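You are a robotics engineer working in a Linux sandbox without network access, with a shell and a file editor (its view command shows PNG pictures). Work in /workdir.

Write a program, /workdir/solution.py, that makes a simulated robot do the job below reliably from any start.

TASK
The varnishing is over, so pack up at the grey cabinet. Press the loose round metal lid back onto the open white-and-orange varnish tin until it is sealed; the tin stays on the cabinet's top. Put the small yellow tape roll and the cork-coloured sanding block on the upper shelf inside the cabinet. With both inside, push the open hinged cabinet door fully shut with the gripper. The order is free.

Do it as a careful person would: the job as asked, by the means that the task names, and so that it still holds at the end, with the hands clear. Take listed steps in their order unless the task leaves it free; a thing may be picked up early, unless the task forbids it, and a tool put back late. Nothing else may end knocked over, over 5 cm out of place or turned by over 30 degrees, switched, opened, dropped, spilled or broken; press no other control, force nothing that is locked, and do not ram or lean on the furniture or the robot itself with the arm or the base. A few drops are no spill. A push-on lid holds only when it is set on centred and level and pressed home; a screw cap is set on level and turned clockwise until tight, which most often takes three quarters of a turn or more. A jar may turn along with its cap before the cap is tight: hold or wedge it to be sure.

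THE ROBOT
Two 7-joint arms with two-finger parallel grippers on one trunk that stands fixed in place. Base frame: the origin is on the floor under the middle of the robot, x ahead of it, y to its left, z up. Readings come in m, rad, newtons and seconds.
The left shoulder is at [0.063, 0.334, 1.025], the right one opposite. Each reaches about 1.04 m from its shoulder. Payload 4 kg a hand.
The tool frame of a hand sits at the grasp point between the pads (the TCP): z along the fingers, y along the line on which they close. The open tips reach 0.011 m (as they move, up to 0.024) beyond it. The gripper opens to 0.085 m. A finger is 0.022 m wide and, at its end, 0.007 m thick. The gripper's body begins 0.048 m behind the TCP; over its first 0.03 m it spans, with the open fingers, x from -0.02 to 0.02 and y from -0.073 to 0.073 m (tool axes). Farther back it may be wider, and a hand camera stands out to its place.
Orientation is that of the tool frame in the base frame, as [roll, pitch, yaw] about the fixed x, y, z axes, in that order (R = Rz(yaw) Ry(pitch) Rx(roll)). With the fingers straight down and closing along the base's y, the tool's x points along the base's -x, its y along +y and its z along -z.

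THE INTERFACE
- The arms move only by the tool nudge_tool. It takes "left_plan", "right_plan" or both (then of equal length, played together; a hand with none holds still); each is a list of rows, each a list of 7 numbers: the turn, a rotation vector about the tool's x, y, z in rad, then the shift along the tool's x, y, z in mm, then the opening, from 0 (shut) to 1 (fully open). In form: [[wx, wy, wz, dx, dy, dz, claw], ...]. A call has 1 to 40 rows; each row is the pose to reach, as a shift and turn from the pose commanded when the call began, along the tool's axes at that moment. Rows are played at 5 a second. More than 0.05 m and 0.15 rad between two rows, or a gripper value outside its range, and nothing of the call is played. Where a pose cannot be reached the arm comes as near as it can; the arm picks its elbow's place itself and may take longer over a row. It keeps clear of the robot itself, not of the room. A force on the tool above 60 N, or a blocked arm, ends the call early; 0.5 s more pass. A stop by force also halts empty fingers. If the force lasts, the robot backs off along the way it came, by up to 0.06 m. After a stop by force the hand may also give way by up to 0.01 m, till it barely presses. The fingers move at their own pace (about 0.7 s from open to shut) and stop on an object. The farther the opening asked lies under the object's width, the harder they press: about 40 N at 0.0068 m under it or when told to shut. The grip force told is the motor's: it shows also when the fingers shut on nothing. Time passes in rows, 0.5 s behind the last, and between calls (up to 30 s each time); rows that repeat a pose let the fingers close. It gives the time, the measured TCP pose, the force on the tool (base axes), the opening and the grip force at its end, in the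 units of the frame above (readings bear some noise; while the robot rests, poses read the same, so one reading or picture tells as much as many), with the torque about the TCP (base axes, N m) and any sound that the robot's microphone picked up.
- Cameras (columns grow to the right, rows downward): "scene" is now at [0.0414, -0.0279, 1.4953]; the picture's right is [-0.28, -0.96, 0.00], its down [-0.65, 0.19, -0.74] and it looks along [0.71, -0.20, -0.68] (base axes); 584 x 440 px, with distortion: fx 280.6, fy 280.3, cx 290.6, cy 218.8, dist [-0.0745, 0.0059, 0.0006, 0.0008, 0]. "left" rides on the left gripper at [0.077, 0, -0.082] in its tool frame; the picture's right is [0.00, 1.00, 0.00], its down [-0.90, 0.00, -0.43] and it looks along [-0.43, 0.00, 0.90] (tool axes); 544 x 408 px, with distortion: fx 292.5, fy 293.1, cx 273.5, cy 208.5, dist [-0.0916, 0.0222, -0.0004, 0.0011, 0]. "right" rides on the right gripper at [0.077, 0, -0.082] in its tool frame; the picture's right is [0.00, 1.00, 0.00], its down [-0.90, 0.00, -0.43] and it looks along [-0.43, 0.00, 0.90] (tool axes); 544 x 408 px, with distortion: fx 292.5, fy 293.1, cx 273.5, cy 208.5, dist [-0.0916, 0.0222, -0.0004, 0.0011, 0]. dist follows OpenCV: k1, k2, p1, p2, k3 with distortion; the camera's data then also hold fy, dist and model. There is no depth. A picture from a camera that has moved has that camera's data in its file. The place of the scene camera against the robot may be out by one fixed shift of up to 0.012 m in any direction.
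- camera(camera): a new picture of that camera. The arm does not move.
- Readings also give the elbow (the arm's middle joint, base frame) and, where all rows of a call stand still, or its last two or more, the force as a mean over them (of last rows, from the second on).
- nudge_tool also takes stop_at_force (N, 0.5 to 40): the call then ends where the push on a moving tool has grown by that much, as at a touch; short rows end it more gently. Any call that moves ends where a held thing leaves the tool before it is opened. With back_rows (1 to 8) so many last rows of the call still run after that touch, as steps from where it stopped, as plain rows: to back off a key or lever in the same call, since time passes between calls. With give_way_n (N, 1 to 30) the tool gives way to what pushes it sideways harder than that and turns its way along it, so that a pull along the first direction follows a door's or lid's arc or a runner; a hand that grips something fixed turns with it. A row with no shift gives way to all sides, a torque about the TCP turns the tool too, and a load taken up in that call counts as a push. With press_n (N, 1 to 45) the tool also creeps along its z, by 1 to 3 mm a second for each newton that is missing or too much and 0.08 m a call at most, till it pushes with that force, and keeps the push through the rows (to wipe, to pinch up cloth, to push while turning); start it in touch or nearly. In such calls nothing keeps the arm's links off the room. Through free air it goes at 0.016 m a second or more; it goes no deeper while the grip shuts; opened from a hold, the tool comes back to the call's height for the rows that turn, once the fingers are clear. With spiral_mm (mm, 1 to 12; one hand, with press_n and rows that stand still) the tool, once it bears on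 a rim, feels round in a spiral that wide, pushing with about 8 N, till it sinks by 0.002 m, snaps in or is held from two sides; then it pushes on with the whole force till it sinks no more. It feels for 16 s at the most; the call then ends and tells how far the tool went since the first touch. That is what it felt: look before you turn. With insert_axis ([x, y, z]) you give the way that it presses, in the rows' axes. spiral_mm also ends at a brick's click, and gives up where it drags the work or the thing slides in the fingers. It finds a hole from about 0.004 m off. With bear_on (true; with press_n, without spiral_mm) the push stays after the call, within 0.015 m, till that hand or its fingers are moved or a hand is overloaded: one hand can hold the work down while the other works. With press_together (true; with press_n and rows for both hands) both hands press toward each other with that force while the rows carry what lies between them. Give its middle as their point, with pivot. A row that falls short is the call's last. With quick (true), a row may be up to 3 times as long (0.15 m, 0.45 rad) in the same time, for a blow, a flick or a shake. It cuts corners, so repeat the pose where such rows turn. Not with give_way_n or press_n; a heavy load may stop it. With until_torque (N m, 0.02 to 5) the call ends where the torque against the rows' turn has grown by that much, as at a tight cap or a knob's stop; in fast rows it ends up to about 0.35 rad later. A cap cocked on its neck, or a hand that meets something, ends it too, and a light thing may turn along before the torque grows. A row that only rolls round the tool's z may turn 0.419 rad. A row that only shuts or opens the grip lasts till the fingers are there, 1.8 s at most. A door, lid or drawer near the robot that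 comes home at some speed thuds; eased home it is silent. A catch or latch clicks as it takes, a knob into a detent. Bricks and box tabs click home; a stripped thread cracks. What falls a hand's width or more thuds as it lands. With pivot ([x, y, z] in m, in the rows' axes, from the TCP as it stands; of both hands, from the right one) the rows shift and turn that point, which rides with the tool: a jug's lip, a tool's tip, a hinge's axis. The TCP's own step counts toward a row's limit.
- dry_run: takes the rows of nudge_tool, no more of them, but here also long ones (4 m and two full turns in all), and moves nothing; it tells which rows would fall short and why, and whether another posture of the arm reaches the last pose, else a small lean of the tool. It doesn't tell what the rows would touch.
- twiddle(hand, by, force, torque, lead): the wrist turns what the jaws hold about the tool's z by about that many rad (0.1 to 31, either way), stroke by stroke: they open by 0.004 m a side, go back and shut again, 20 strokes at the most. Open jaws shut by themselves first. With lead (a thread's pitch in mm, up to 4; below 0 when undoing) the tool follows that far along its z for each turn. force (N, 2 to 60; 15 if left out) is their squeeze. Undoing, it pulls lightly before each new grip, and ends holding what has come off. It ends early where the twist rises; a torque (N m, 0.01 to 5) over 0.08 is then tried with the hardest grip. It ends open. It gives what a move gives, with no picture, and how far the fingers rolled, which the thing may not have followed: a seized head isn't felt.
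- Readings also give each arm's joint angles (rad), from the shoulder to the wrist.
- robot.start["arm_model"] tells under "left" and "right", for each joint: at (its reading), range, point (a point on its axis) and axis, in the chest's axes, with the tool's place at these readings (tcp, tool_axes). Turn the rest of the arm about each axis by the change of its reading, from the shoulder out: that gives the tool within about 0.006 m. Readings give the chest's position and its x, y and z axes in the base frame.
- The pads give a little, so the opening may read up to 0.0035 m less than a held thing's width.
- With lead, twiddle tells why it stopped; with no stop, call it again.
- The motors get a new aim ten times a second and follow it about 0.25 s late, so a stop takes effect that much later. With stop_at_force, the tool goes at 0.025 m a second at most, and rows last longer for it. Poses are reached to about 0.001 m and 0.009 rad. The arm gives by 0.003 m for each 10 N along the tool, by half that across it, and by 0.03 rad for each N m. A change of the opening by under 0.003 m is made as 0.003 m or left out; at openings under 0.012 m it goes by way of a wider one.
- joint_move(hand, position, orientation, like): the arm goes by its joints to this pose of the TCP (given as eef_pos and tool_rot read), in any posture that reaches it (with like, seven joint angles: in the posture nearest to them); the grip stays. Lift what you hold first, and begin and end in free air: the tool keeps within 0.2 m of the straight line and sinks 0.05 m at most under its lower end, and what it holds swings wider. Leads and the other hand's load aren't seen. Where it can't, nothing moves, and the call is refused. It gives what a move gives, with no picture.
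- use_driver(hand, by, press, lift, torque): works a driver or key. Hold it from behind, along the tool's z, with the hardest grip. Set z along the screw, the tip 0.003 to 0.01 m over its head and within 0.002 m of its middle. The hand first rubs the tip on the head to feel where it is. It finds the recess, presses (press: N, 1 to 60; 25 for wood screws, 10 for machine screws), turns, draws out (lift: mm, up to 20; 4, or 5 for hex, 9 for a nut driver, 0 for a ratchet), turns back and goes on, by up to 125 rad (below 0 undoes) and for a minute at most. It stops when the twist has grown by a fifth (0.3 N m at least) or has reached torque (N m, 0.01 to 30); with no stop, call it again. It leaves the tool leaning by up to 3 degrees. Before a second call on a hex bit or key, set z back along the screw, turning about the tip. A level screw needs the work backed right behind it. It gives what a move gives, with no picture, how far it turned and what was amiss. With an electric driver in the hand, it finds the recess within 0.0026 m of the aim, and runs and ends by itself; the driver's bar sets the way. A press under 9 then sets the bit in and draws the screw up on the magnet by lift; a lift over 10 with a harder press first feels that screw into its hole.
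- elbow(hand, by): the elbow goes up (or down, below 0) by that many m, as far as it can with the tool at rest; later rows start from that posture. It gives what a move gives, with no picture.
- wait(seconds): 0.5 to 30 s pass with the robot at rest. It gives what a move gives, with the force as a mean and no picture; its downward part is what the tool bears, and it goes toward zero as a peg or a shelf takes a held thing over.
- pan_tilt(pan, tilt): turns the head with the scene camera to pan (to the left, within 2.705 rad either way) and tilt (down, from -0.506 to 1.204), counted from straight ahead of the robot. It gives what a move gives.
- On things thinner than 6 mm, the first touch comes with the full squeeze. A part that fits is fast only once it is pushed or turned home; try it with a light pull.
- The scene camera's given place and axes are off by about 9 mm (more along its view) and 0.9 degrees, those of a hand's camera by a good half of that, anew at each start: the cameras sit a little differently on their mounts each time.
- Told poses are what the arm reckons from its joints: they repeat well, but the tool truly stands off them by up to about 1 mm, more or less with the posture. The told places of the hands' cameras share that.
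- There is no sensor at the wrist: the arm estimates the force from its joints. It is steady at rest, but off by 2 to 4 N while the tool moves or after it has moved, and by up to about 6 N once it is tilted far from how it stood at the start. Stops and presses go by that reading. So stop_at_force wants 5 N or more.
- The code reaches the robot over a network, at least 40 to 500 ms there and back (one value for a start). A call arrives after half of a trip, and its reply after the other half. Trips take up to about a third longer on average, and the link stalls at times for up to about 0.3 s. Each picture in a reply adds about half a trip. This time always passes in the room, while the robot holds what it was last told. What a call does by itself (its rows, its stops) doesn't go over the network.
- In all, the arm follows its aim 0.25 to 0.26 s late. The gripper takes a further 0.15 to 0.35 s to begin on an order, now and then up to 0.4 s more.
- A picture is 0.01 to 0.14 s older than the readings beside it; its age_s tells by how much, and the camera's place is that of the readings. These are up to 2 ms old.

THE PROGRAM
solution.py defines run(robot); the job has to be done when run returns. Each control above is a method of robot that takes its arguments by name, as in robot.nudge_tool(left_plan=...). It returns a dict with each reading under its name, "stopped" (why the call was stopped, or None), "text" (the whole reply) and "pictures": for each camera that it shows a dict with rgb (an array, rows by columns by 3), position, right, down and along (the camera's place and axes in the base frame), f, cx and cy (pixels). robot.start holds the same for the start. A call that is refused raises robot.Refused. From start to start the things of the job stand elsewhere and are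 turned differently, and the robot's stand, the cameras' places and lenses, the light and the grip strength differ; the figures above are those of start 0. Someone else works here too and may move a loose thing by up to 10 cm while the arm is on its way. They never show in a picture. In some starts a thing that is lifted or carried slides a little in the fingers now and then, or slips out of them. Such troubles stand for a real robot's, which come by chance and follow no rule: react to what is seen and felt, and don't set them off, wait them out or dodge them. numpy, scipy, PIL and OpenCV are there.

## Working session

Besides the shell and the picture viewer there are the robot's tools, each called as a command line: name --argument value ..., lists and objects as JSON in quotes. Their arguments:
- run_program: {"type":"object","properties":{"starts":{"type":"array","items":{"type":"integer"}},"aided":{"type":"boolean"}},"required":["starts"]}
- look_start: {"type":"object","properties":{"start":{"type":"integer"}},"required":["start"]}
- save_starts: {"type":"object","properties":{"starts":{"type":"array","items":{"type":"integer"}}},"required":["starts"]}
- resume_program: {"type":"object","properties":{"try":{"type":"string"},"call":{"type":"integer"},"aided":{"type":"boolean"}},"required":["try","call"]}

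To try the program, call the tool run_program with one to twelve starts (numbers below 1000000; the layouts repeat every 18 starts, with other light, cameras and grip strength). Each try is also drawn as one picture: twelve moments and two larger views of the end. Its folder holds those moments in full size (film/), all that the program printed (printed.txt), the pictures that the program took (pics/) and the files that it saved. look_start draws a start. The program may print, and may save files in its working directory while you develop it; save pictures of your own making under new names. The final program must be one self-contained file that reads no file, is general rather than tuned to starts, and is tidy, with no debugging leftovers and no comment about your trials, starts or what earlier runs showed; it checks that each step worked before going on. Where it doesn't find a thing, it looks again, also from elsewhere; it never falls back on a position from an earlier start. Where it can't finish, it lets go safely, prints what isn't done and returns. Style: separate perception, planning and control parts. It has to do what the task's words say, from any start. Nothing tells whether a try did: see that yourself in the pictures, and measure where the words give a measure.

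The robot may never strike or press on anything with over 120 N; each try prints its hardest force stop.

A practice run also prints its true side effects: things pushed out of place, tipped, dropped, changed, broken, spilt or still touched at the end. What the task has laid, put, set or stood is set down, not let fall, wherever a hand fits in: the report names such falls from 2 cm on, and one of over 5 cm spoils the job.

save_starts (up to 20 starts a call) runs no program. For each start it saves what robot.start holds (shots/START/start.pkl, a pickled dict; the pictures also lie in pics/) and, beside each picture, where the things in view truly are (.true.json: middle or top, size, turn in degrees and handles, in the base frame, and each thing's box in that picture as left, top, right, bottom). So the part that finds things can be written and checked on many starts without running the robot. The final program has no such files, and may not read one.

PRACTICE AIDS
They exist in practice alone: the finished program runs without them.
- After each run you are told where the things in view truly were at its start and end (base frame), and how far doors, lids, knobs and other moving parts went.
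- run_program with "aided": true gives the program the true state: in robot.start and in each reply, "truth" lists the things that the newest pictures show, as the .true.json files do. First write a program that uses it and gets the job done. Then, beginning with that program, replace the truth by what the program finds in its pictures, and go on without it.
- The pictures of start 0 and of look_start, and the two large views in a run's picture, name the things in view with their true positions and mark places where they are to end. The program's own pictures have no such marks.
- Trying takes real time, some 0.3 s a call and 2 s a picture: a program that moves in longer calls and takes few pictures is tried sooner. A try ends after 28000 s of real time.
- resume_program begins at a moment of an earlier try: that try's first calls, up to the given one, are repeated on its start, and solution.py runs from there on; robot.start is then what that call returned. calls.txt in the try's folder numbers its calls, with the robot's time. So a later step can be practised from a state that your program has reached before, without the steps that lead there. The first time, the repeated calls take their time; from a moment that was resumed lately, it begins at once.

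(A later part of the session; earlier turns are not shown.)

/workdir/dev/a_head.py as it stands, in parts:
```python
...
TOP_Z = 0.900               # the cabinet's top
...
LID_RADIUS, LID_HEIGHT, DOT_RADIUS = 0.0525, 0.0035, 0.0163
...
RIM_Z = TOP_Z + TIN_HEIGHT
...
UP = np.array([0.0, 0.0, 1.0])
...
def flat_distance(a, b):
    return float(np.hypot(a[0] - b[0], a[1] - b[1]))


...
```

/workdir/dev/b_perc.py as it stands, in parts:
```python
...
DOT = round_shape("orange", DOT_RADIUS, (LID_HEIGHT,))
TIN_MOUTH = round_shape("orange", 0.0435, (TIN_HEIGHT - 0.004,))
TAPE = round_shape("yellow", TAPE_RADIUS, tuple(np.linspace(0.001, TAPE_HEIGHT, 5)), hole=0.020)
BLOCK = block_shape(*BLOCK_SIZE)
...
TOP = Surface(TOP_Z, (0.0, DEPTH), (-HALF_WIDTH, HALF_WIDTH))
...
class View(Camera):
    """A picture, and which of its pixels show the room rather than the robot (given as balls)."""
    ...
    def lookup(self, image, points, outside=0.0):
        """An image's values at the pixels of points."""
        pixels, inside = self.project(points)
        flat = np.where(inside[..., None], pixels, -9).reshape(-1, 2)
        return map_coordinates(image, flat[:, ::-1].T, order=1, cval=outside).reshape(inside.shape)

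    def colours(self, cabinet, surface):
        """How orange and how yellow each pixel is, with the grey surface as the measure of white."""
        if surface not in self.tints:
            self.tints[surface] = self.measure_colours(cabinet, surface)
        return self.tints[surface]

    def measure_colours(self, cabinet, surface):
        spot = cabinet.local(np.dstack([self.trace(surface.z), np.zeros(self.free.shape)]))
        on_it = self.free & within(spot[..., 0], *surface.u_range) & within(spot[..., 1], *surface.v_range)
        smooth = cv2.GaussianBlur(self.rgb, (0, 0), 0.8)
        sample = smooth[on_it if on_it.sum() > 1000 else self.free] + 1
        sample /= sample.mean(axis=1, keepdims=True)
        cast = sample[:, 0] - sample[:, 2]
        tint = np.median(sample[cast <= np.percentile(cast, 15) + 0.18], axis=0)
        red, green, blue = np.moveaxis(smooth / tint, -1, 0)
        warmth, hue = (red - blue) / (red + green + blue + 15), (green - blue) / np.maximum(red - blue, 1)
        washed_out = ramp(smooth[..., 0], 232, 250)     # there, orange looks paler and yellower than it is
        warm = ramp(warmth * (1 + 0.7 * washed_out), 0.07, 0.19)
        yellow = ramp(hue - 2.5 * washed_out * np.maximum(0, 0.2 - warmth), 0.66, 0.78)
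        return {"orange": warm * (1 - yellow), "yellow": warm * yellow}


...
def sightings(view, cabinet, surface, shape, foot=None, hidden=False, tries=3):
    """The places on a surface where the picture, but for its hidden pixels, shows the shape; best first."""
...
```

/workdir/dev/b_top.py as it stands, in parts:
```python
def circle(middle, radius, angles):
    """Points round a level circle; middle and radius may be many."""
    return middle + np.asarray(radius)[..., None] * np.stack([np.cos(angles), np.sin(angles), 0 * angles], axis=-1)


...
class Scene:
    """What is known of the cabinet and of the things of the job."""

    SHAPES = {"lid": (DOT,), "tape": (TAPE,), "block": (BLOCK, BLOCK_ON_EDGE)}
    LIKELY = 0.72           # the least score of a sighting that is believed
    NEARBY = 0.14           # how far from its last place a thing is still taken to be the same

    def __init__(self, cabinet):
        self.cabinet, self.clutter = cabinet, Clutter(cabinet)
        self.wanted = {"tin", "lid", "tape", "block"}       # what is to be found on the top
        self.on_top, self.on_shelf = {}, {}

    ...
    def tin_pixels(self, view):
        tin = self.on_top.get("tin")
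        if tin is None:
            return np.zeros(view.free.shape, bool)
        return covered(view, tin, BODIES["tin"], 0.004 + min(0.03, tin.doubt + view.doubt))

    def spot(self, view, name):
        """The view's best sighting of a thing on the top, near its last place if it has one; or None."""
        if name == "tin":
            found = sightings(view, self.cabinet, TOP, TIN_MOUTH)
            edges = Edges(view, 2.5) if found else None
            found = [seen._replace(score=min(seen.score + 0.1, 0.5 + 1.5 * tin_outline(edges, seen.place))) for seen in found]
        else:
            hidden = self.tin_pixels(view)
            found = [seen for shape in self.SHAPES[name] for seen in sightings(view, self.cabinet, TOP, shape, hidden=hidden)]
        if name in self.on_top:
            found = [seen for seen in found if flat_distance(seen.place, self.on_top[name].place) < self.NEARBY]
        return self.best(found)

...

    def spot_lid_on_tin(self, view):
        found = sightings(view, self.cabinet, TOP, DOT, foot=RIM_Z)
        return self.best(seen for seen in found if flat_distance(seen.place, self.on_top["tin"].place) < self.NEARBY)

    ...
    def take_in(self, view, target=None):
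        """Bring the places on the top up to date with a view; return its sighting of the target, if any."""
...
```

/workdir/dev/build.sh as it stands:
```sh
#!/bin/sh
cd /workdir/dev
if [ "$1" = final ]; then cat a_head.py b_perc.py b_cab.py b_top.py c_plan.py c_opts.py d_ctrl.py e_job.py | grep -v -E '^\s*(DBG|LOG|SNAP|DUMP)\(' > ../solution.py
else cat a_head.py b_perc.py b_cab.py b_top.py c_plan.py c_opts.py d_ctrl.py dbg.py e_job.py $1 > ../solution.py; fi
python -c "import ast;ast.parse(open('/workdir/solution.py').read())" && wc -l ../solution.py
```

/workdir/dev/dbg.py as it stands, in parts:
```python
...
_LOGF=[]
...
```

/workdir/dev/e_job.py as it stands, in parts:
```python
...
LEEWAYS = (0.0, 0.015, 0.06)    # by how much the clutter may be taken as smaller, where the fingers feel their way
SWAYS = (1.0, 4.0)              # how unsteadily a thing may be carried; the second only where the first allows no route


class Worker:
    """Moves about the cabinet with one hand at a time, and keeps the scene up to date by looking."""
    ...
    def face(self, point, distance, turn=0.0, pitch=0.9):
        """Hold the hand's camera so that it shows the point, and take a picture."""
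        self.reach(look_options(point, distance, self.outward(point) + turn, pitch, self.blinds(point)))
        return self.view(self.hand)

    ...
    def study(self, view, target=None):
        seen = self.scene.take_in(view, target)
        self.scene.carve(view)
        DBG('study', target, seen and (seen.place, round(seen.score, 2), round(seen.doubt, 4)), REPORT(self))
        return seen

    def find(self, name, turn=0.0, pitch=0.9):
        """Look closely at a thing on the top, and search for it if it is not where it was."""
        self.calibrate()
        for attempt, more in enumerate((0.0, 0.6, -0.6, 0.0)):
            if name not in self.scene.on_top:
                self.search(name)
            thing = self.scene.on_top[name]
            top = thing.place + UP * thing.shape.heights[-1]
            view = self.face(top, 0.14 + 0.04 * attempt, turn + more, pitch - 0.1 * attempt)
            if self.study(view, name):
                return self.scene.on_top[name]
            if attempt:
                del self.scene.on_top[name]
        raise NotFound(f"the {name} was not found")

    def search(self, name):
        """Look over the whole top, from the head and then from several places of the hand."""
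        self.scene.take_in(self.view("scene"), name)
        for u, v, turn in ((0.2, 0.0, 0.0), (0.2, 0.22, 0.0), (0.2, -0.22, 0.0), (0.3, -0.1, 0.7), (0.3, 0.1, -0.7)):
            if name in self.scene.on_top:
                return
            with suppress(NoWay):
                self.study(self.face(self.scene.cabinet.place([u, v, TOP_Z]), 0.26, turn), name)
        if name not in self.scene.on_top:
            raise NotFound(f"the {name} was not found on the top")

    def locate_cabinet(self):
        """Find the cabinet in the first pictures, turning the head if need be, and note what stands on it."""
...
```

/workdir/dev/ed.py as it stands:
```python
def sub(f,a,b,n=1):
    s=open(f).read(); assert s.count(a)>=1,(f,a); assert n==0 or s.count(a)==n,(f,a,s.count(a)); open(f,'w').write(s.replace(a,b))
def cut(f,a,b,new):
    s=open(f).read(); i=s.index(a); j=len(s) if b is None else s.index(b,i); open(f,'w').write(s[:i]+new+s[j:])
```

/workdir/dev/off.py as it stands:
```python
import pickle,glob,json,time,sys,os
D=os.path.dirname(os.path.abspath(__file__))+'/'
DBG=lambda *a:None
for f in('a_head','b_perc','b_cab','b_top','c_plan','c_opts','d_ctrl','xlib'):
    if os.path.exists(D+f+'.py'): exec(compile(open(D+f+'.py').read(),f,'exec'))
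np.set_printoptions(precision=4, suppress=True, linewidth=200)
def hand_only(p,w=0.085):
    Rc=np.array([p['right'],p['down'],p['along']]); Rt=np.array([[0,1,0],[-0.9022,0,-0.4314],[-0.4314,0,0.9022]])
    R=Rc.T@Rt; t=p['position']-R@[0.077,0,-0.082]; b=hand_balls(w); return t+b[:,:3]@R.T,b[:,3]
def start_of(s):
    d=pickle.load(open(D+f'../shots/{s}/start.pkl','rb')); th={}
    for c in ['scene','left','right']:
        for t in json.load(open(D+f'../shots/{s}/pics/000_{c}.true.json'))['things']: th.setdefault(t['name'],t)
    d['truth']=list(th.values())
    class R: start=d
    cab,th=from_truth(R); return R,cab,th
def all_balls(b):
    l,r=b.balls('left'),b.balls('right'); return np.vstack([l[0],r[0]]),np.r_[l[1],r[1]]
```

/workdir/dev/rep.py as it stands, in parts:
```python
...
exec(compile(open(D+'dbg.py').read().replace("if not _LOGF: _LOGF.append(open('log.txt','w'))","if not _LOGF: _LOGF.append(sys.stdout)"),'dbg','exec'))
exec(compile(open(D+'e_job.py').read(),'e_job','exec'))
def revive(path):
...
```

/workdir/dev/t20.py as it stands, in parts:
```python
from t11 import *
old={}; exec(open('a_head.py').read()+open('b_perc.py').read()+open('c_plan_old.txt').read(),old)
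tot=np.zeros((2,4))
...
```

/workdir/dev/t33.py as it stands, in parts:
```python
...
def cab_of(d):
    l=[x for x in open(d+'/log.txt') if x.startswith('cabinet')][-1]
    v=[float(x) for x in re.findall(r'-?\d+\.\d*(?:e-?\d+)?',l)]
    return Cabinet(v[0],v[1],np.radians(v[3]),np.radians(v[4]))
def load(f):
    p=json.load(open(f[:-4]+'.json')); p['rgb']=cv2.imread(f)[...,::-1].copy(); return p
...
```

View /tmp/m.png

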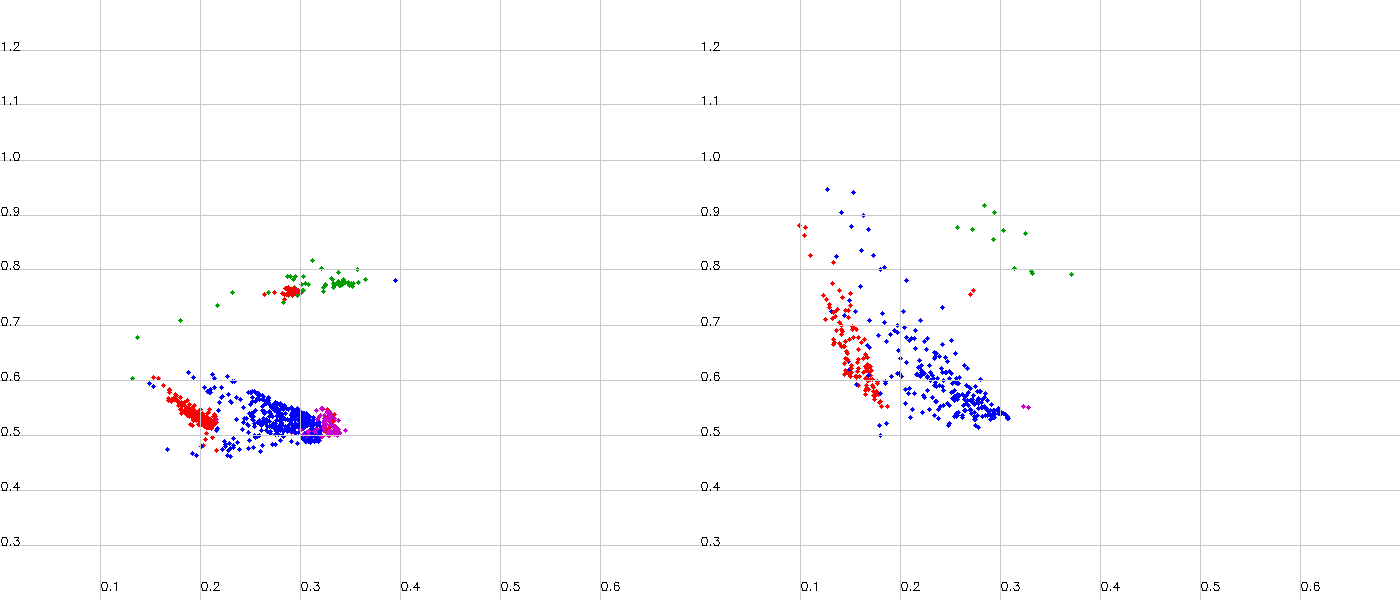

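```bash
cd /workdir/dev; cat > /tmp/e.py <<'E'
from ed import *
sub('b_perc.py','hue - 2.5 * washed_out * np.maximum(0, 0.2 - warmth)','hue - 2.3 * washed_out * np.maximum(0, 0.28 - warmth)')
sub('b_top.py','''        else:
            hidden = self.tin_pixels(view)
            found = [seen for shape in self.SHAPES[name] for seen in sightings(view, self.cabinet, TOP, shape, hidden=hidden)]
''','''        elif name == "lid":
            found = self.lid_sightings(view, TOP_Z, self.tin_pixels(view))
        else:
            hidden = self.tin_pixels(view)
            found = [seen for shape in self.SHAPES[name] for seen in sightings(view, self.cabinet, TOP, shape, hidden=hidden)]
''')
sub('b_top.py','''SHAPES = {"lid": (DOT,), "tape"''','''SHAPES = {"tape"''')
sub('b_top.py','''    def spot_lid_on_tin(self, view):
        found = sightings(view, self.cabinet, TOP, DOT, foot=RIM_Z)
''','''    def lid_sightings(self, view, foot, hidden=False):
        """The lid is known by its orange dot with bare metal round it."""
        warm = sum(view.colours(self.cabinet, TOP).values()) * ~np.array(hidden)
        ring = circle(UP * LID_HEIGHT, DOT_RADIUS + 0.011, np.arange(24) * np.pi / 12)
        return [seen for seen in sightings(view, self.cabinet, TOP, DOT, foot, hidden, tries=6)
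                if view.lookup(warm, seen.place + ring).mean() < 0.25]

    def spot_lid_on_tin(self, view):
        found = self.lid_sightings(view, RIM_Z)
''')
sub('e_job.py','''        for attempt, more in enumerate((0.0, 0.6, -0.6, 0.0)):
            if name not in self.scene.on_top:
                self.search(name)
            thing = self.scene.on_top[name]
            top = thing.place + UP * thing.shape.heights[-1]
            view = self.face(top, 0.14 + 0.04 * attempt, turn + more, pitch - 0.1 * attempt)
            if self.study(view, name):
''','''        for attempt, (distance, aside, steeper) in enumerate(LOOKS):
            if name not in self.scene.on_top:
                self.search(name, from_head=attempt < 3)
            thing = self.scene.on_top[name]
            view = self.face(thing.place + UP * thing.shape.heights[-1], distance, turn + aside, pitch + steeper)
            if self.study(view, name):
''')
sub('e_job.py','''    def search(self, name):
        """Look over the whole top, from the head and then from several places of the hand."""
        self.scene.take_in(self.view("scene"), name)
''','''    def search(self, name, from_head=True):
        """Look over the whole top, from the head and then from several places of the hand."""
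        if from_head:
            self.scene.take_in(self.view("scene"), name)
''')
sub('e_job.py','''SWAYS = (1.0, 4.0)              # how unsteadily a thing may be carried; the second only where the first allows no route
''','''SWAYS = (1.0, 4.0)              # how unsteadily a thing may be carried; the second only where the first allows no route
# One close look after another: the distance, and the change of the heading and of the pitch.
LOOKS = ((0.14, 0.0, 0.0), (0.18, 0.6, -0.1), (0.18, -0.6, -0.2), (0.16, 0.0, 0.3), (0.14, 1.0, 0.1), (0.22, -1.0, -0.3))
''')
E
PYTHONPATH=. python /tmp/e.py; cat > t35.py <<'E'
from t33 import *
import collections
B=pickle.load(open('/tmp/blobs.pkl','rb'))
def job(b):
    d=os.path.dirname(os.path.dirname(b['f'])); cab=cab_of(d); p=load(b['f']); v=View(p,np.zeros(6),hand_only(p)); s=Scene(cab)
    if b['name']=='dot': found=s.lid_sightings(v,b['place'][2])
    else: found=sightings(v,cab,TOP,dict(tape=TAPE,block=BLOCK,tin=TIN_MOUTH)[b['name']])
    return max([x.score for x in found if flat_distance(x.place,b['place'])<0.006],default=0)
if __name__=='__main__':
    r=Pool(2).map(job,B,8)
    for n in('dot','tape','block','tin'):
        x=np.array([s for s,b in zip(r,B) if b['name']==n]); print(n,len(x),(x<0.72).sum(),np.percentile(x,[1,5,50]))
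    for s,b in zip(r,B):
        px=b['px']/b['tint']; h=np.median((px[:,1]-px[:,2])/(px[:,0]-px[:,2]))
        if s<0.75 and not(b['name']=='block' and 0.73<h<0.79): print(b['name'],b['f'][14:],b['place'],round(b['score'],2),round(s,2),np.median(b['px'],0).round(),round(h,2))
E
time OMP_NUM_THREADS=1 python t35.py
```

```text
dot 657 1 [0.8217 0.8511 0.9412]
tape 56 0 [0.7909 0.8221 0.9033]
block 377 59 [0.     0.     0.9307]
tin 115 3 [0.     0.805  0.8946]
tin 015_start47/pics/021_right.png [0.8833 0.1031 0.9   ] 0.84 0 [162. 140.  55.] 0.77
tin 015_start47/pics/173_right.png [0.8979 0.0924 0.9   ] 0.85 0 [172. 148.  61.] 0.76
tin 015_start47/pics/184_right.png [0.8986 0.0926 0.9   ] 0.86 0 [159. 136.  54.] 0.76
dot 023_start58/pics/007_right.png [0.4967 0.2238 1.017 ] 0.83 0 [155. 136.  30.] 0.78
real	2m32.365s
user	4m52.527s
sys	0m5.588s
```

```bash
cd /workdir/dev; ls ../shots | tr '\n' ' '; cat > t36.py <<'E'
from rep import *
import rep,io
from multiprocessing import Pool
N={'tin':'wood varnish tin','lid':'lid','tape':'insulating tape','block':'sanding block'}
def job(s):
    rep._LOGF[:]=[io.StringIO()]
    R,cab,th=start_of(s); w=Worker(R); w.locate_cabinet()
    return s,' '.join('%s %s'%(n,'--' if n not in w.scene.on_top else '?' if t not in th else '%.0f/%.0f'%(1000*flat_distance(w.scene.on_top[n].place,th[t]['centre']),1000*w.scene.on_top[n].doubt)) for n,t in N.items())
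if __name__=='__main__':
    for r in Pool(2).map(job,sorted(int(x) for x in os.listdir('../shots') if x.isdigit()),1): print(*r)
E
time OMP_NUM_THREADS=1 python t36.py
```

```text
0 1 10 11 12 13 14 15 16 17 18 19 2 20 21 22 23 24 25 26 27 28 29 3 30 31 32 33 34 35 4 5 6 7 8 9 0 tin 17/46 lid 2/19 tape -- block 6/21
1 tin 1/47 lid 7/17 tape 8/20 block 5/16
2 tin 16/45 lid 9/15 tape 10/16 block 12/15
3 tin 6/50 lid 9/19 tape 3/52 block 10/19
4 tin 2/45 lid 3/15 tape 7/18 block 3/15
5 tin 18/48 lid 5/15 tape 6/16 block 9/15
6 tin 7/48 lid 2/18 tape 2/20 block 5/20
7 tin 42/45 lid 4/16 tape 5/19 block 4/15
8 tin 15/49 lid 2/16 tape 3/17 block 2/16
9 tin 13/48 lid 12/17 tape 15/21 block 10/17
10 tin 42/49 lid ? tape 43/49 block 2/31
11 tin 18/49 lid 7/17 tape 8/21 block 4/16
12 tin 25/46 lid 2/15 tape 6/18 block 5/15
13 tin 16/47 lid 7/16 tape 8/20 block 9/15
14 tin 14/46 lid 7/16 tape 13/20 block 5/15
15 tin 14/52 lid 12/45 tape 13/25 block 3/17
16 tin 12/48 lid 4/16 tape 12/20 block 5/16
17 tin 19/46 lid 4/15 tape 11/18 block 5/15
18 tin 9/26 lid 11/19 tape -- block --
19 tin 18/47 lid 4/16 tape 7/19 block 4/15
20 tin 11/45 lid 2/15 tape 1/16 block 4/15
21 tin 55/51 lid 8/18 tape 62/56 block 4/18
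22 tin 9/19 lid 1/15 tape 3/18 block 0/15
23 tin 14/23 lid 8/16 tape 11/17 block 8/16
24 tin 22/49 lid 10/18 tape 10/20 block 8/20
25 tin 2/20 lid 2/16 tape 5/21 block 3/16
26 tin 14/48 lid 7/16 tape 7/17 block 3/16
27 tin 12/49 lid 11/16 tape 12/48 block 3/16
28 tin 30/50 lid ? tape 37/51 block 11/26
29 tin 38/50 lid 6/17 tape 7/21 block 16/16
30 tin 19/47 lid 5/16 tape 16/47 block 5/15
31 tin 17/28 lid 8/16 tape 7/21 block 4/15
32 tin 22/46 lid 3/15 tape 6/18 block 7/24
33 tin 3/52 lid 4/18 tape 5/17 block 6/16
34 tin 3/30 lid 4/16 tape 7/20 block 16/16
35 tin 15/46 lid 9/15 tape 10/18 block 8/14
real	2m45.796s
user	5m11.385s
sys	0m9.992s
```

```bash
cd /workdir/dev; ./build.sh final; python unused.py; ./build.sh
```

```text
2030 ../solution.py
undefined []
longest [126, 126, 126, 128, 128, 128, 129, 129, 130, 130, 130, 130] 0 0
2090 ../solution.py
```

run_program --starts '[66,67,68,69,70,71,72,73,74,75,76,77]'

```text
start 66: the program ran to its end; ended at 616 s after 239 calls; force stops 0; side effects: none; picture: runs/031_start66/film.png
truly, at the start (base frame, m): wood varnish tin middle [0.721, 0.067, 0.958], turned -125.0 degrees; insulating tape middle [0.675, 0.349, 0.909], turned 60.0 degrees; top grey cabinet shelf top [0.626, 0.343, 0.482], turned -45.0 degrees; sanding block middle [0.337, 0.428, 0.915], turned -87.0 degrees; right grey cabinet door middle [0.598, -0.209, 0.47], turned to 100.0 degrees (shut 0.0, open 105.0); lid middle [0.456, 0.265, 0.902], turned -45.0 degrees; dustpan middle [0.555, 0.534, 0.932], turned -45.0 degrees
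truly, at the end (base frame, m): wood varnish tin middle [0.73, 0.067, 0.958], turned -125.0 degrees; insulating tape middle [0.695, 0.1, 0.491], turned 76.0 degrees; top grey cabinet shelf top [0.626, 0.343, 0.482], turned -45.0 degrees; right grey cabinet door middle [0.588, 0.058, 0.47], turned to -0.0 degrees (shut 0.0, open 105.0)
truly, parts that move: right grey cabinet door turns from 0 (shut) to 105 (open) degrees: 100 at the start, -0 to 100 on the way, -0 at the end; left grey cabinet door turns from 0 (shut) to 105 (open) degrees: 0 at the start, 0 to 0 on the way, 0 at the end
To get the tape on the upper shelf: it slid in the fingers.
To get the block on the upper shelf: it slid in the fingers.
To get the block on the upper shelf: it slid in the fingers.
To get the block on the upper shelf: it slid in the fingers.
To get the block on the upper shelf: it no longer lay where it was seen.
Done: the tape on the upper shelf.
Done: the block on the upper shelf.
Done: the door shut.
Done: the lid pressed onto the tin.

start 67: the program ran to its end; ended at 531 s after 186 calls; force stops 0; side effects: none; picture: runs/031_start67/film.png
truly, at the start (base frame, m): wood varnish tin middle [0.728, -0.038, 0.958], turned 6.0 degrees; insulating tape middle [0.772, 0.225, 0.909], turned 95.0 degrees; sanding block middle [0.316, 0.271, 0.915], turned 10.0 degrees; right grey cabinet door middle [0.598, -0.35, 0.47], turned to 100.0 degrees (shut 0.0, open 105.0); lid middle [0.514, 0.104, 0.902], turned -45.0 degrees; dustpan middle [0.611, 0.371, 0.932], turned -45.0 degrees
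truly, at the end (base frame, m): wood varnish tin middle [0.738, -0.037, 0.958], turned 5.0 degrees; right grey cabinet door middle [0.588, -0.083, 0.47], turned to -0.0 degrees (shut 0.0, open 105.0)
truly, parts that move: right grey cabinet door turns from 0 (shut) to 105 (open) degrees: 100 at the start, -0 to 100 on the way, -0 at the end; light switch rocker turns from -7 (shut) to 7 (open) degrees: 7 at the start, 7 to 7 on the way, 7 at the end; left grey cabinet door turns from 0 (shut) to 105 (open) degrees: 0 at the start, 0 to 0 on the way, 0 at the end
To get the tape on the upper shelf: it slid in the fingers.
Done: the tape on the upper shelf.
Done: the block on the upper shelf.
Done: the door shut.
Done: the lid pressed onto the tin.

start 68: the program ran to its end; ended at 489 s after 185 calls; force stops 0; side effects: none; picture: runs/031_start68/film.png
truly, at the start (base frame, m): wood varnish tin middle [0.684, 0.068, 0.958], turned 54.0 degrees; insulating tape middle [0.732, 0.212, 0.909], turned 132.0 degrees; sanding block middle [0.394, 0.231, 0.915], turned -150.0 degrees; right grey cabinet door middle [0.669, -0.35, 0.47], turned to 100.0 degrees (shut 0.0, open 105.0); lid middle [0.524, 0.127, 0.902], turned -45.0 degrees
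truly, at the end (base frame, m): wood varnish tin middle [0.69, 0.075, 0.958], turned 55.0 degrees; insulating tape middle [0.709, 0.017, 0.491], turned -172.0 degrees; right grey cabinet door middle [0.659, -0.083, 0.47], turned to -0.0 degrees (shut 0.0, open 105.0)
truly, parts that move: right grey cabinet door turns from 0 (shut) to 105 (open) degrees: 100 at the start, 0 to 100 on the way, -0 at the end; left grey cabinet door turns from 0 (shut) to 105 (open) degrees: 0 at the start, 0 to 0 on the way, 0 at the end; light switch rocker turns from -7 (shut) to 7 (open) degrees: 7 at the start, 7 to 7 on the way, 7 at the end
To get the block on the upper shelf: it slid in the fingers.
Done: the tape on the upper shelf.
Done: the block on the upper shelf.
Done: the door shut.
Done: the lid pressed onto the tin.

start 69: the program ran to its end; ended at 402 s after 135 calls; force stops 0; side effects: none; picture: runs/031_start69/film.png
truly, at the start (base frame, m): wood varnish tin middle [0.926, -0.003, 0.958], turned -140.0 degrees; insulating tape middle [0.637, 0.244, 0.909], turned 178.0 degrees; sanding block middle [0.499, 0.341, 0.915], turned 25.0 degrees; right grey cabinet door middle [0.739, -0.28, 0.47], turned to 100.0 degrees (shut 0.0, open 105.0)
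truly, at the end (base frame, m): wood varnish tin middle [0.932, 0.003, 0.958], turned -139.0 degrees; insulating tape middle [0.752, 0.119, 0.491], turned -164.0 degrees; sanding block middle [0.835, 0.033, 0.497], turned 30.0 degrees; right grey cabinet door middle [0.729, -0.012, 0.47], turned to -0.0 degrees (shut 0.0, open 105.0)
truly, parts that move: right grey cabinet door turns from 0 (shut) to 105 (open) degrees: 100 at the start, -0 to 100 on the way, -0 at the end; left grey cabinet door turns from 0 (shut) to 105 (open) degrees: 0 at the start, 0 to 0 on the way, 0 at the end
Done: the tape on the upper shelf.
Done: the block on the upper shelf.
Done: the door shut.
Done: the lid pressed onto the tin.

start 70: the program ran to its end; ended at 559 s after 199 calls; force stops 0; side effects: none; picture: runs/031_start70/film.png
truly, at the start (base frame, m): wood varnish tin middle [0.759, -0.036, 0.958], turned 22.0 degrees; insulating tape middle [0.71, 0.294, 0.909], turned -40.0 degrees; top grey cabinet shelf top [0.626, 0.272, 0.482], turned -45.0 degrees; sanding block middle [0.381, 0.411, 0.915], turned -33.0 degrees; right grey cabinet door middle [0.598, -0.28, 0.47], turned to 100.0 degrees (shut 0.0, open 105.0); lid middle [0.462, 0.188, 0.902], turned -45.0 degrees; dustpan middle [0.561, 0.457, 0.932], turned -45.0 degrees
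truly, at the end (base frame, m): wood varnish tin middle [0.768, -0.038, 0.958], turned 23.0 degrees; right grey cabinet door middle [0.588, -0.012, 0.47], turned to -0.0 degrees (shut 0.0, open 105.0)
truly, parts that move: right grey cabinet door turns from 0 (shut) to 105 (open) degrees: 100 at the start, -0 to 100 on the way, -0 at the end; left grey cabinet door turns from 0 (shut) to 105 (open) degrees: 0 at the start, 0 to 0 on the way, 0 at the end
To get the tape on the upper shelf: it slipped out of the fingers.
To get the block on the upper shelf: it slipped out of the fingers.
Done: the tape on the upper shelf.
Done: the block on the upper shelf.
Done: the door shut.
Done: the lid pressed onto the tin.

start 71: the program ran to its end; ended at 532 s after 176 calls; force stops 0; side effects: none; picture: runs/031_start71/film.png
truly, at the start (base frame, m): wood varnish tin middle [0.653, 0.214, 0.958], turned -164.0 degrees; insulating tape middle [0.625, 0.505, 0.909], turned 173.0 degrees; top grey cabinet shelf top [0.626, 0.414, 0.482], turned -45.0 degrees; sanding block middle [0.276, 0.495, 0.915], turned -39.0 degrees; right grey cabinet door middle [0.598, -0.138, 0.47], turned to 100.0 degrees (shut 0.0, open 105.0); lid middle [0.397, 0.395, 0.902], turned -45.0 degrees; dustpan middle [0.496, 0.664, 0.932], turned -45.0 degrees
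truly, at the end (base frame, m): wood varnish tin middle [0.661, 0.216, 0.958], turned -164.0 degrees; insulating tape middle [0.75, 0.167, 0.491], turned 164.0 degrees; top grey cabinet shelf top [0.626, 0.414, 0.482], turned -45.0 degrees; sanding block middle [0.636, 0.283, 0.497], turned -120.0 degrees; right grey cabinet door middle [0.588, 0.129, 0.47], turned to -0.0 degrees (shut 0.0, open 105.0)
truly, parts that move: right grey cabinet door turns from 0 (shut) to 105 (open) degrees: 100 at the start, -0 to 100 on the way, -0 at the end; left grey cabinet door turns from 0 (shut) to 105 (open) degrees: 0 at the start, 0 to 0 on the way, 0 at the end
To get the tape on the upper shelf: it slipped out of the fingers.
Done: the tape on the upper shelf.
Done: the block on the upper shelf.
Done: the door shut.
Done: the lid pressed onto the tin.

start 72: the program ran to its end; ended at 382 s after 153 calls; force stops 0; side effects: none; picture: runs/031_start72/film.png
truly, at the start (base frame, m): wood varnish tin middle [0.726, -0.083, 0.958], turned -153.0 degrees; insulating tape middle [0.921, -0.055, 0.909], turned 48.0 degrees; top grey cabinet shelf top [0.885, 0.0, 0.482], turned -90.0 degrees; sanding block middle [0.725, 0.286, 0.915], turned -143.0 degrees; right grey cabinet door middle [0.475, -0.371, 0.47], turned to 100.0 degrees (shut 0.0, open 105.0); lid middle [0.71, 0.041, 0.902], turned -90.0 degrees
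truly, at the end (base frame, m): wood varnish tin middle [0.733, -0.089, 0.958], turned -153.0 degrees; insulating tape middle [0.761, -0.256, 0.491], turned 1.0 degrees; sanding block middle [0.763, -0.137, 0.497], turned 165.0 degrees; right grey cabinet door middle [0.657, -0.175, 0.47], turned to -0.0 degrees (shut 0.0, open 105.0)
truly, parts that move: right grey cabinet door turns from 0 (shut) to 105 (open) degrees: 100 at the start, 0 to 100 on the way, -0 at the end; left grey cabinet door turns from 0 (shut) to 105 (open) degrees: 0 at the start, 0 to 0 on the way, 0 at the end
To get the tape on the upper shelf: the fingers missed it.
Done: the tape on the upper shelf.
Done: the block on the upper shelf.
Done: the door shut.
Done: the lid pressed onto the tin.

start 73: the program ran to its end; ended at 432 s after 167 calls; force stops 0; side effects: none; picture: runs/031_start73/film.png
truly, at the start (base frame, m): wood varnish tin middle [0.728, 0.001, 0.958], turned 168.0 degrees; insulating tape middle [0.735, 0.229, 0.909], turned 58.0 degrees; sanding block middle [0.424, 0.323, 0.915], turned 88.0 degrees; right grey cabinet door middle [0.669, -0.35, 0.47], turned to 100.0 degrees (shut 0.0, open 105.0); lid middle [0.518, 0.132, 0.902], turned -45.0 degrees; dustpan middle [0.617, 0.401, 0.932], turned -45.0 degrees
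truly, at the end (base frame, m): wood varnish tin middle [0.735, 0.006, 0.958], turned 167.0 degrees; insulating tape middle [0.793, -0.067, 0.491], turned 58.0 degrees; top grey cabinet shelf top [0.696, 0.202, 0.482], turned -45.0 degrees; sanding block middle [0.68, 0.046, 0.497], turned -135.0 degrees; right grey cabinet door middle [0.659, -0.083, 0.47], turned to -0.0 degrees (shut 0.0, open 105.0)
truly, parts that move: right grey cabinet door turns from 0 (shut) to 105 (open) degrees: 100 at the start, -0 to 100 on the way, -0 at the end; light switch rocker turns from -7 (shut) to 7 (open) degrees: 7 at the start, 7 to 7 on the way, 7 at the end; left grey cabinet door turns from 0 (shut) to 105 (open) degrees: 0 at the start, 0 to 0 on the way, 0 at the end
To get the block on the upper shelf: it no longer lay where it was seen.
Done: the tape on the upper shelf.
Done: the block on the upper shelf.
Done: the door shut.
Done: the lid pressed onto the tin.

start 74: the program ran to its end; ended at 499 s after 184 calls; force stops 0; side effects: none; picture: runs/031_start74/film.png
truly, at the start (base frame, m): wood varnish tin middle [0.653, 0.077, 0.958], turned 8.0 degrees; insulating tape middle [0.57, 0.219, 0.909], turned 132.0 degrees; top grey cabinet shelf top [0.626, 0.272, 0.482], turned -45.0 degrees; sanding block middle [0.398, 0.34, 0.915], turned -43.0 degrees; right grey cabinet door middle [0.598, -0.28, 0.47], turned to 100.0 degrees (shut 0.0, open 105.0); lid middle [0.44, 0.211, 0.902], turned -45.0 degrees
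truly, at the end (base frame, m): wood varnish tin middle [0.661, 0.079, 0.958], turned 6.0 degrees; right grey cabinet door middle [0.588, -0.012, 0.47], turned to -0.0 degrees (shut 0.0, open 105.0)
truly, parts that move: right grey cabinet door turns from 0 (shut) to 105 (open) degrees: 100 at the start, 0 to 100 on the way, -0 at the end; left grey cabinet door turns from 0 (shut) to 105 (open) degrees: 0 at the start, 0 to 0 on the way, 0 at the end
To get the tape on the upper shelf: it no longer lay where it was seen.
To get the block on the upper shelf: it slid in the fingers.
Done: the tape on the upper shelf.
Done: the block on the upper shelf.
Done: the door shut.
Done: the lid pressed onto the tin.

start 75: the program ran to its end; ended at 351 s after 138 calls; force stops 0; side effects: none; picture: runs/031_start75/film.png
truly, at the start (base frame, m): wood varnish tin middle [0.73, -0.431, 0.958], turned -126.0 degrees; insulating tape middle [0.929, -0.306, 0.909], turned 2.0 degrees; top grey cabinet shelf top [0.835, -0.35, 0.482], turned -90.0 degrees; sanding block middle [0.682, -0.083, 0.915], turned -172.0 degrees; right grey cabinet door middle [0.425, -0.721, 0.47], turned to 100.0 degrees (shut 0.0, open 105.0); lid middle [0.66, -0.201, 0.902], turned -90.0 degrees
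truly, at the end (base frame, m): wood varnish tin middle [0.737, -0.439, 0.958], turned -127.0 degrees; insulating tape middle [0.749, -0.61, 0.491], turned -3.0 degrees; sanding block middle [0.714, -0.488, 0.497], turned 180.0 degrees; right grey cabinet door middle [0.607, -0.525, 0.47], turned to -0.0 degrees (shut 0.0, open 105.0)
truly, parts that move: right grey cabinet door turns from 0 (shut) to 105 (open) degrees: 100 at the start, -0 to 100 on the way, -0 at the end; left grey cabinet door turns from 0 (shut) to 105 (open) degrees: 0 at the start, 0 to 0 on the way, 0 at the end
Done: the tape on the upper shelf.
Done: the block on the upper shelf.
Done: the door shut.
Done: the lid pressed onto the tin.

start 76: the program ran to its end; ended at 464 s after 174 calls; force stops 0; side effects: none; picture: runs/031_start76/film.png
truly, at the start (base frame, m): wood varnish tin middle [0.66, 0.054, 0.958], turned 55.0 degrees; insulating tape middle [0.697, 0.317, 0.909], turned -75.0 degrees; top grey cabinet shelf top [0.626, 0.272, 0.482], turned -45.0 degrees; sanding block middle [0.331, 0.29, 0.915], turned 124.0 degrees; right grey cabinet door middle [0.598, -0.28, 0.47], turned to 100.0 degrees (shut 0.0, open 105.0); lid middle [0.45, 0.2, 0.902], turned -45.0 degrees; dustpan middle [0.55, 0.469, 0.932], turned -45.0 degrees
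truly, at the end (base frame, m): wood varnish tin middle [0.668, 0.056, 0.958], turned 52.0 degrees; right grey cabinet door middle [0.588, -0.013, 0.47], turned to -0.0 degrees (shut 0.0, open 105.0)
truly, parts that move: right grey cabinet door turns from 0 (shut) to 105 (open) degrees: 100 at the start, -0 to 100 on the way, -0 at the end; left grey cabinet door turns from 0 (shut) to 105 (open) degrees: 0 at the start, 0 to 0 on the way, 0 at the end
To get the tape on the upper shelf: it no longer lay where it was seen.
Done: the tape on the upper shelf.
Done: the block on the upper shelf.
Done: the door shut.
Done: the lid pressed onto the tin.

start 77: the program ran to its end; ended at 430 s after 163 calls; force stops 0; side effects: none; picture: runs/031_start77/film.png
truly, at the start (base frame, m): wood varnish tin middle [0.739, 0.018, 0.958], turned 160.0 degrees; insulating tape middle [0.566, 0.194, 0.909], turned 39.0 degrees; top grey cabinet shelf top [0.626, 0.272, 0.482], turned -45.0 degrees; sanding block middle [0.391, 0.383, 0.915], turned -34.0 degrees; right grey cabinet door middle [0.598, -0.28, 0.47], turned to 100.0 degrees (shut 0.0, open 105.0); lid middle [0.431, 0.22, 0.902], turned -45.0 degrees; dustpan middle [0.53, 0.489, 0.932], turned -45.0 degrees
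truly, at the end (base frame, m): wood varnish tin middle [0.745, 0.023, 0.958], turned 161.0 degrees; right grey cabinet door middle [0.588, -0.013, 0.47], turned to -0.0 degrees (shut 0.0, open 105.0)
truly, parts that move: right grey cabinet door turns from 0 (shut) to 105 (open) degrees: 100 at the start, -0 to 100 on the way, -0 at the end; left grey cabinet door turns from 0 (shut) to 105 (open) degrees: 0 at the start, 0 to 0 on the way, 0 at the end
Done: the tape on the upper shelf.
Done: the block on the upper shelf.
Done: the door shut.
Done: the lid pressed onto the tin.
```

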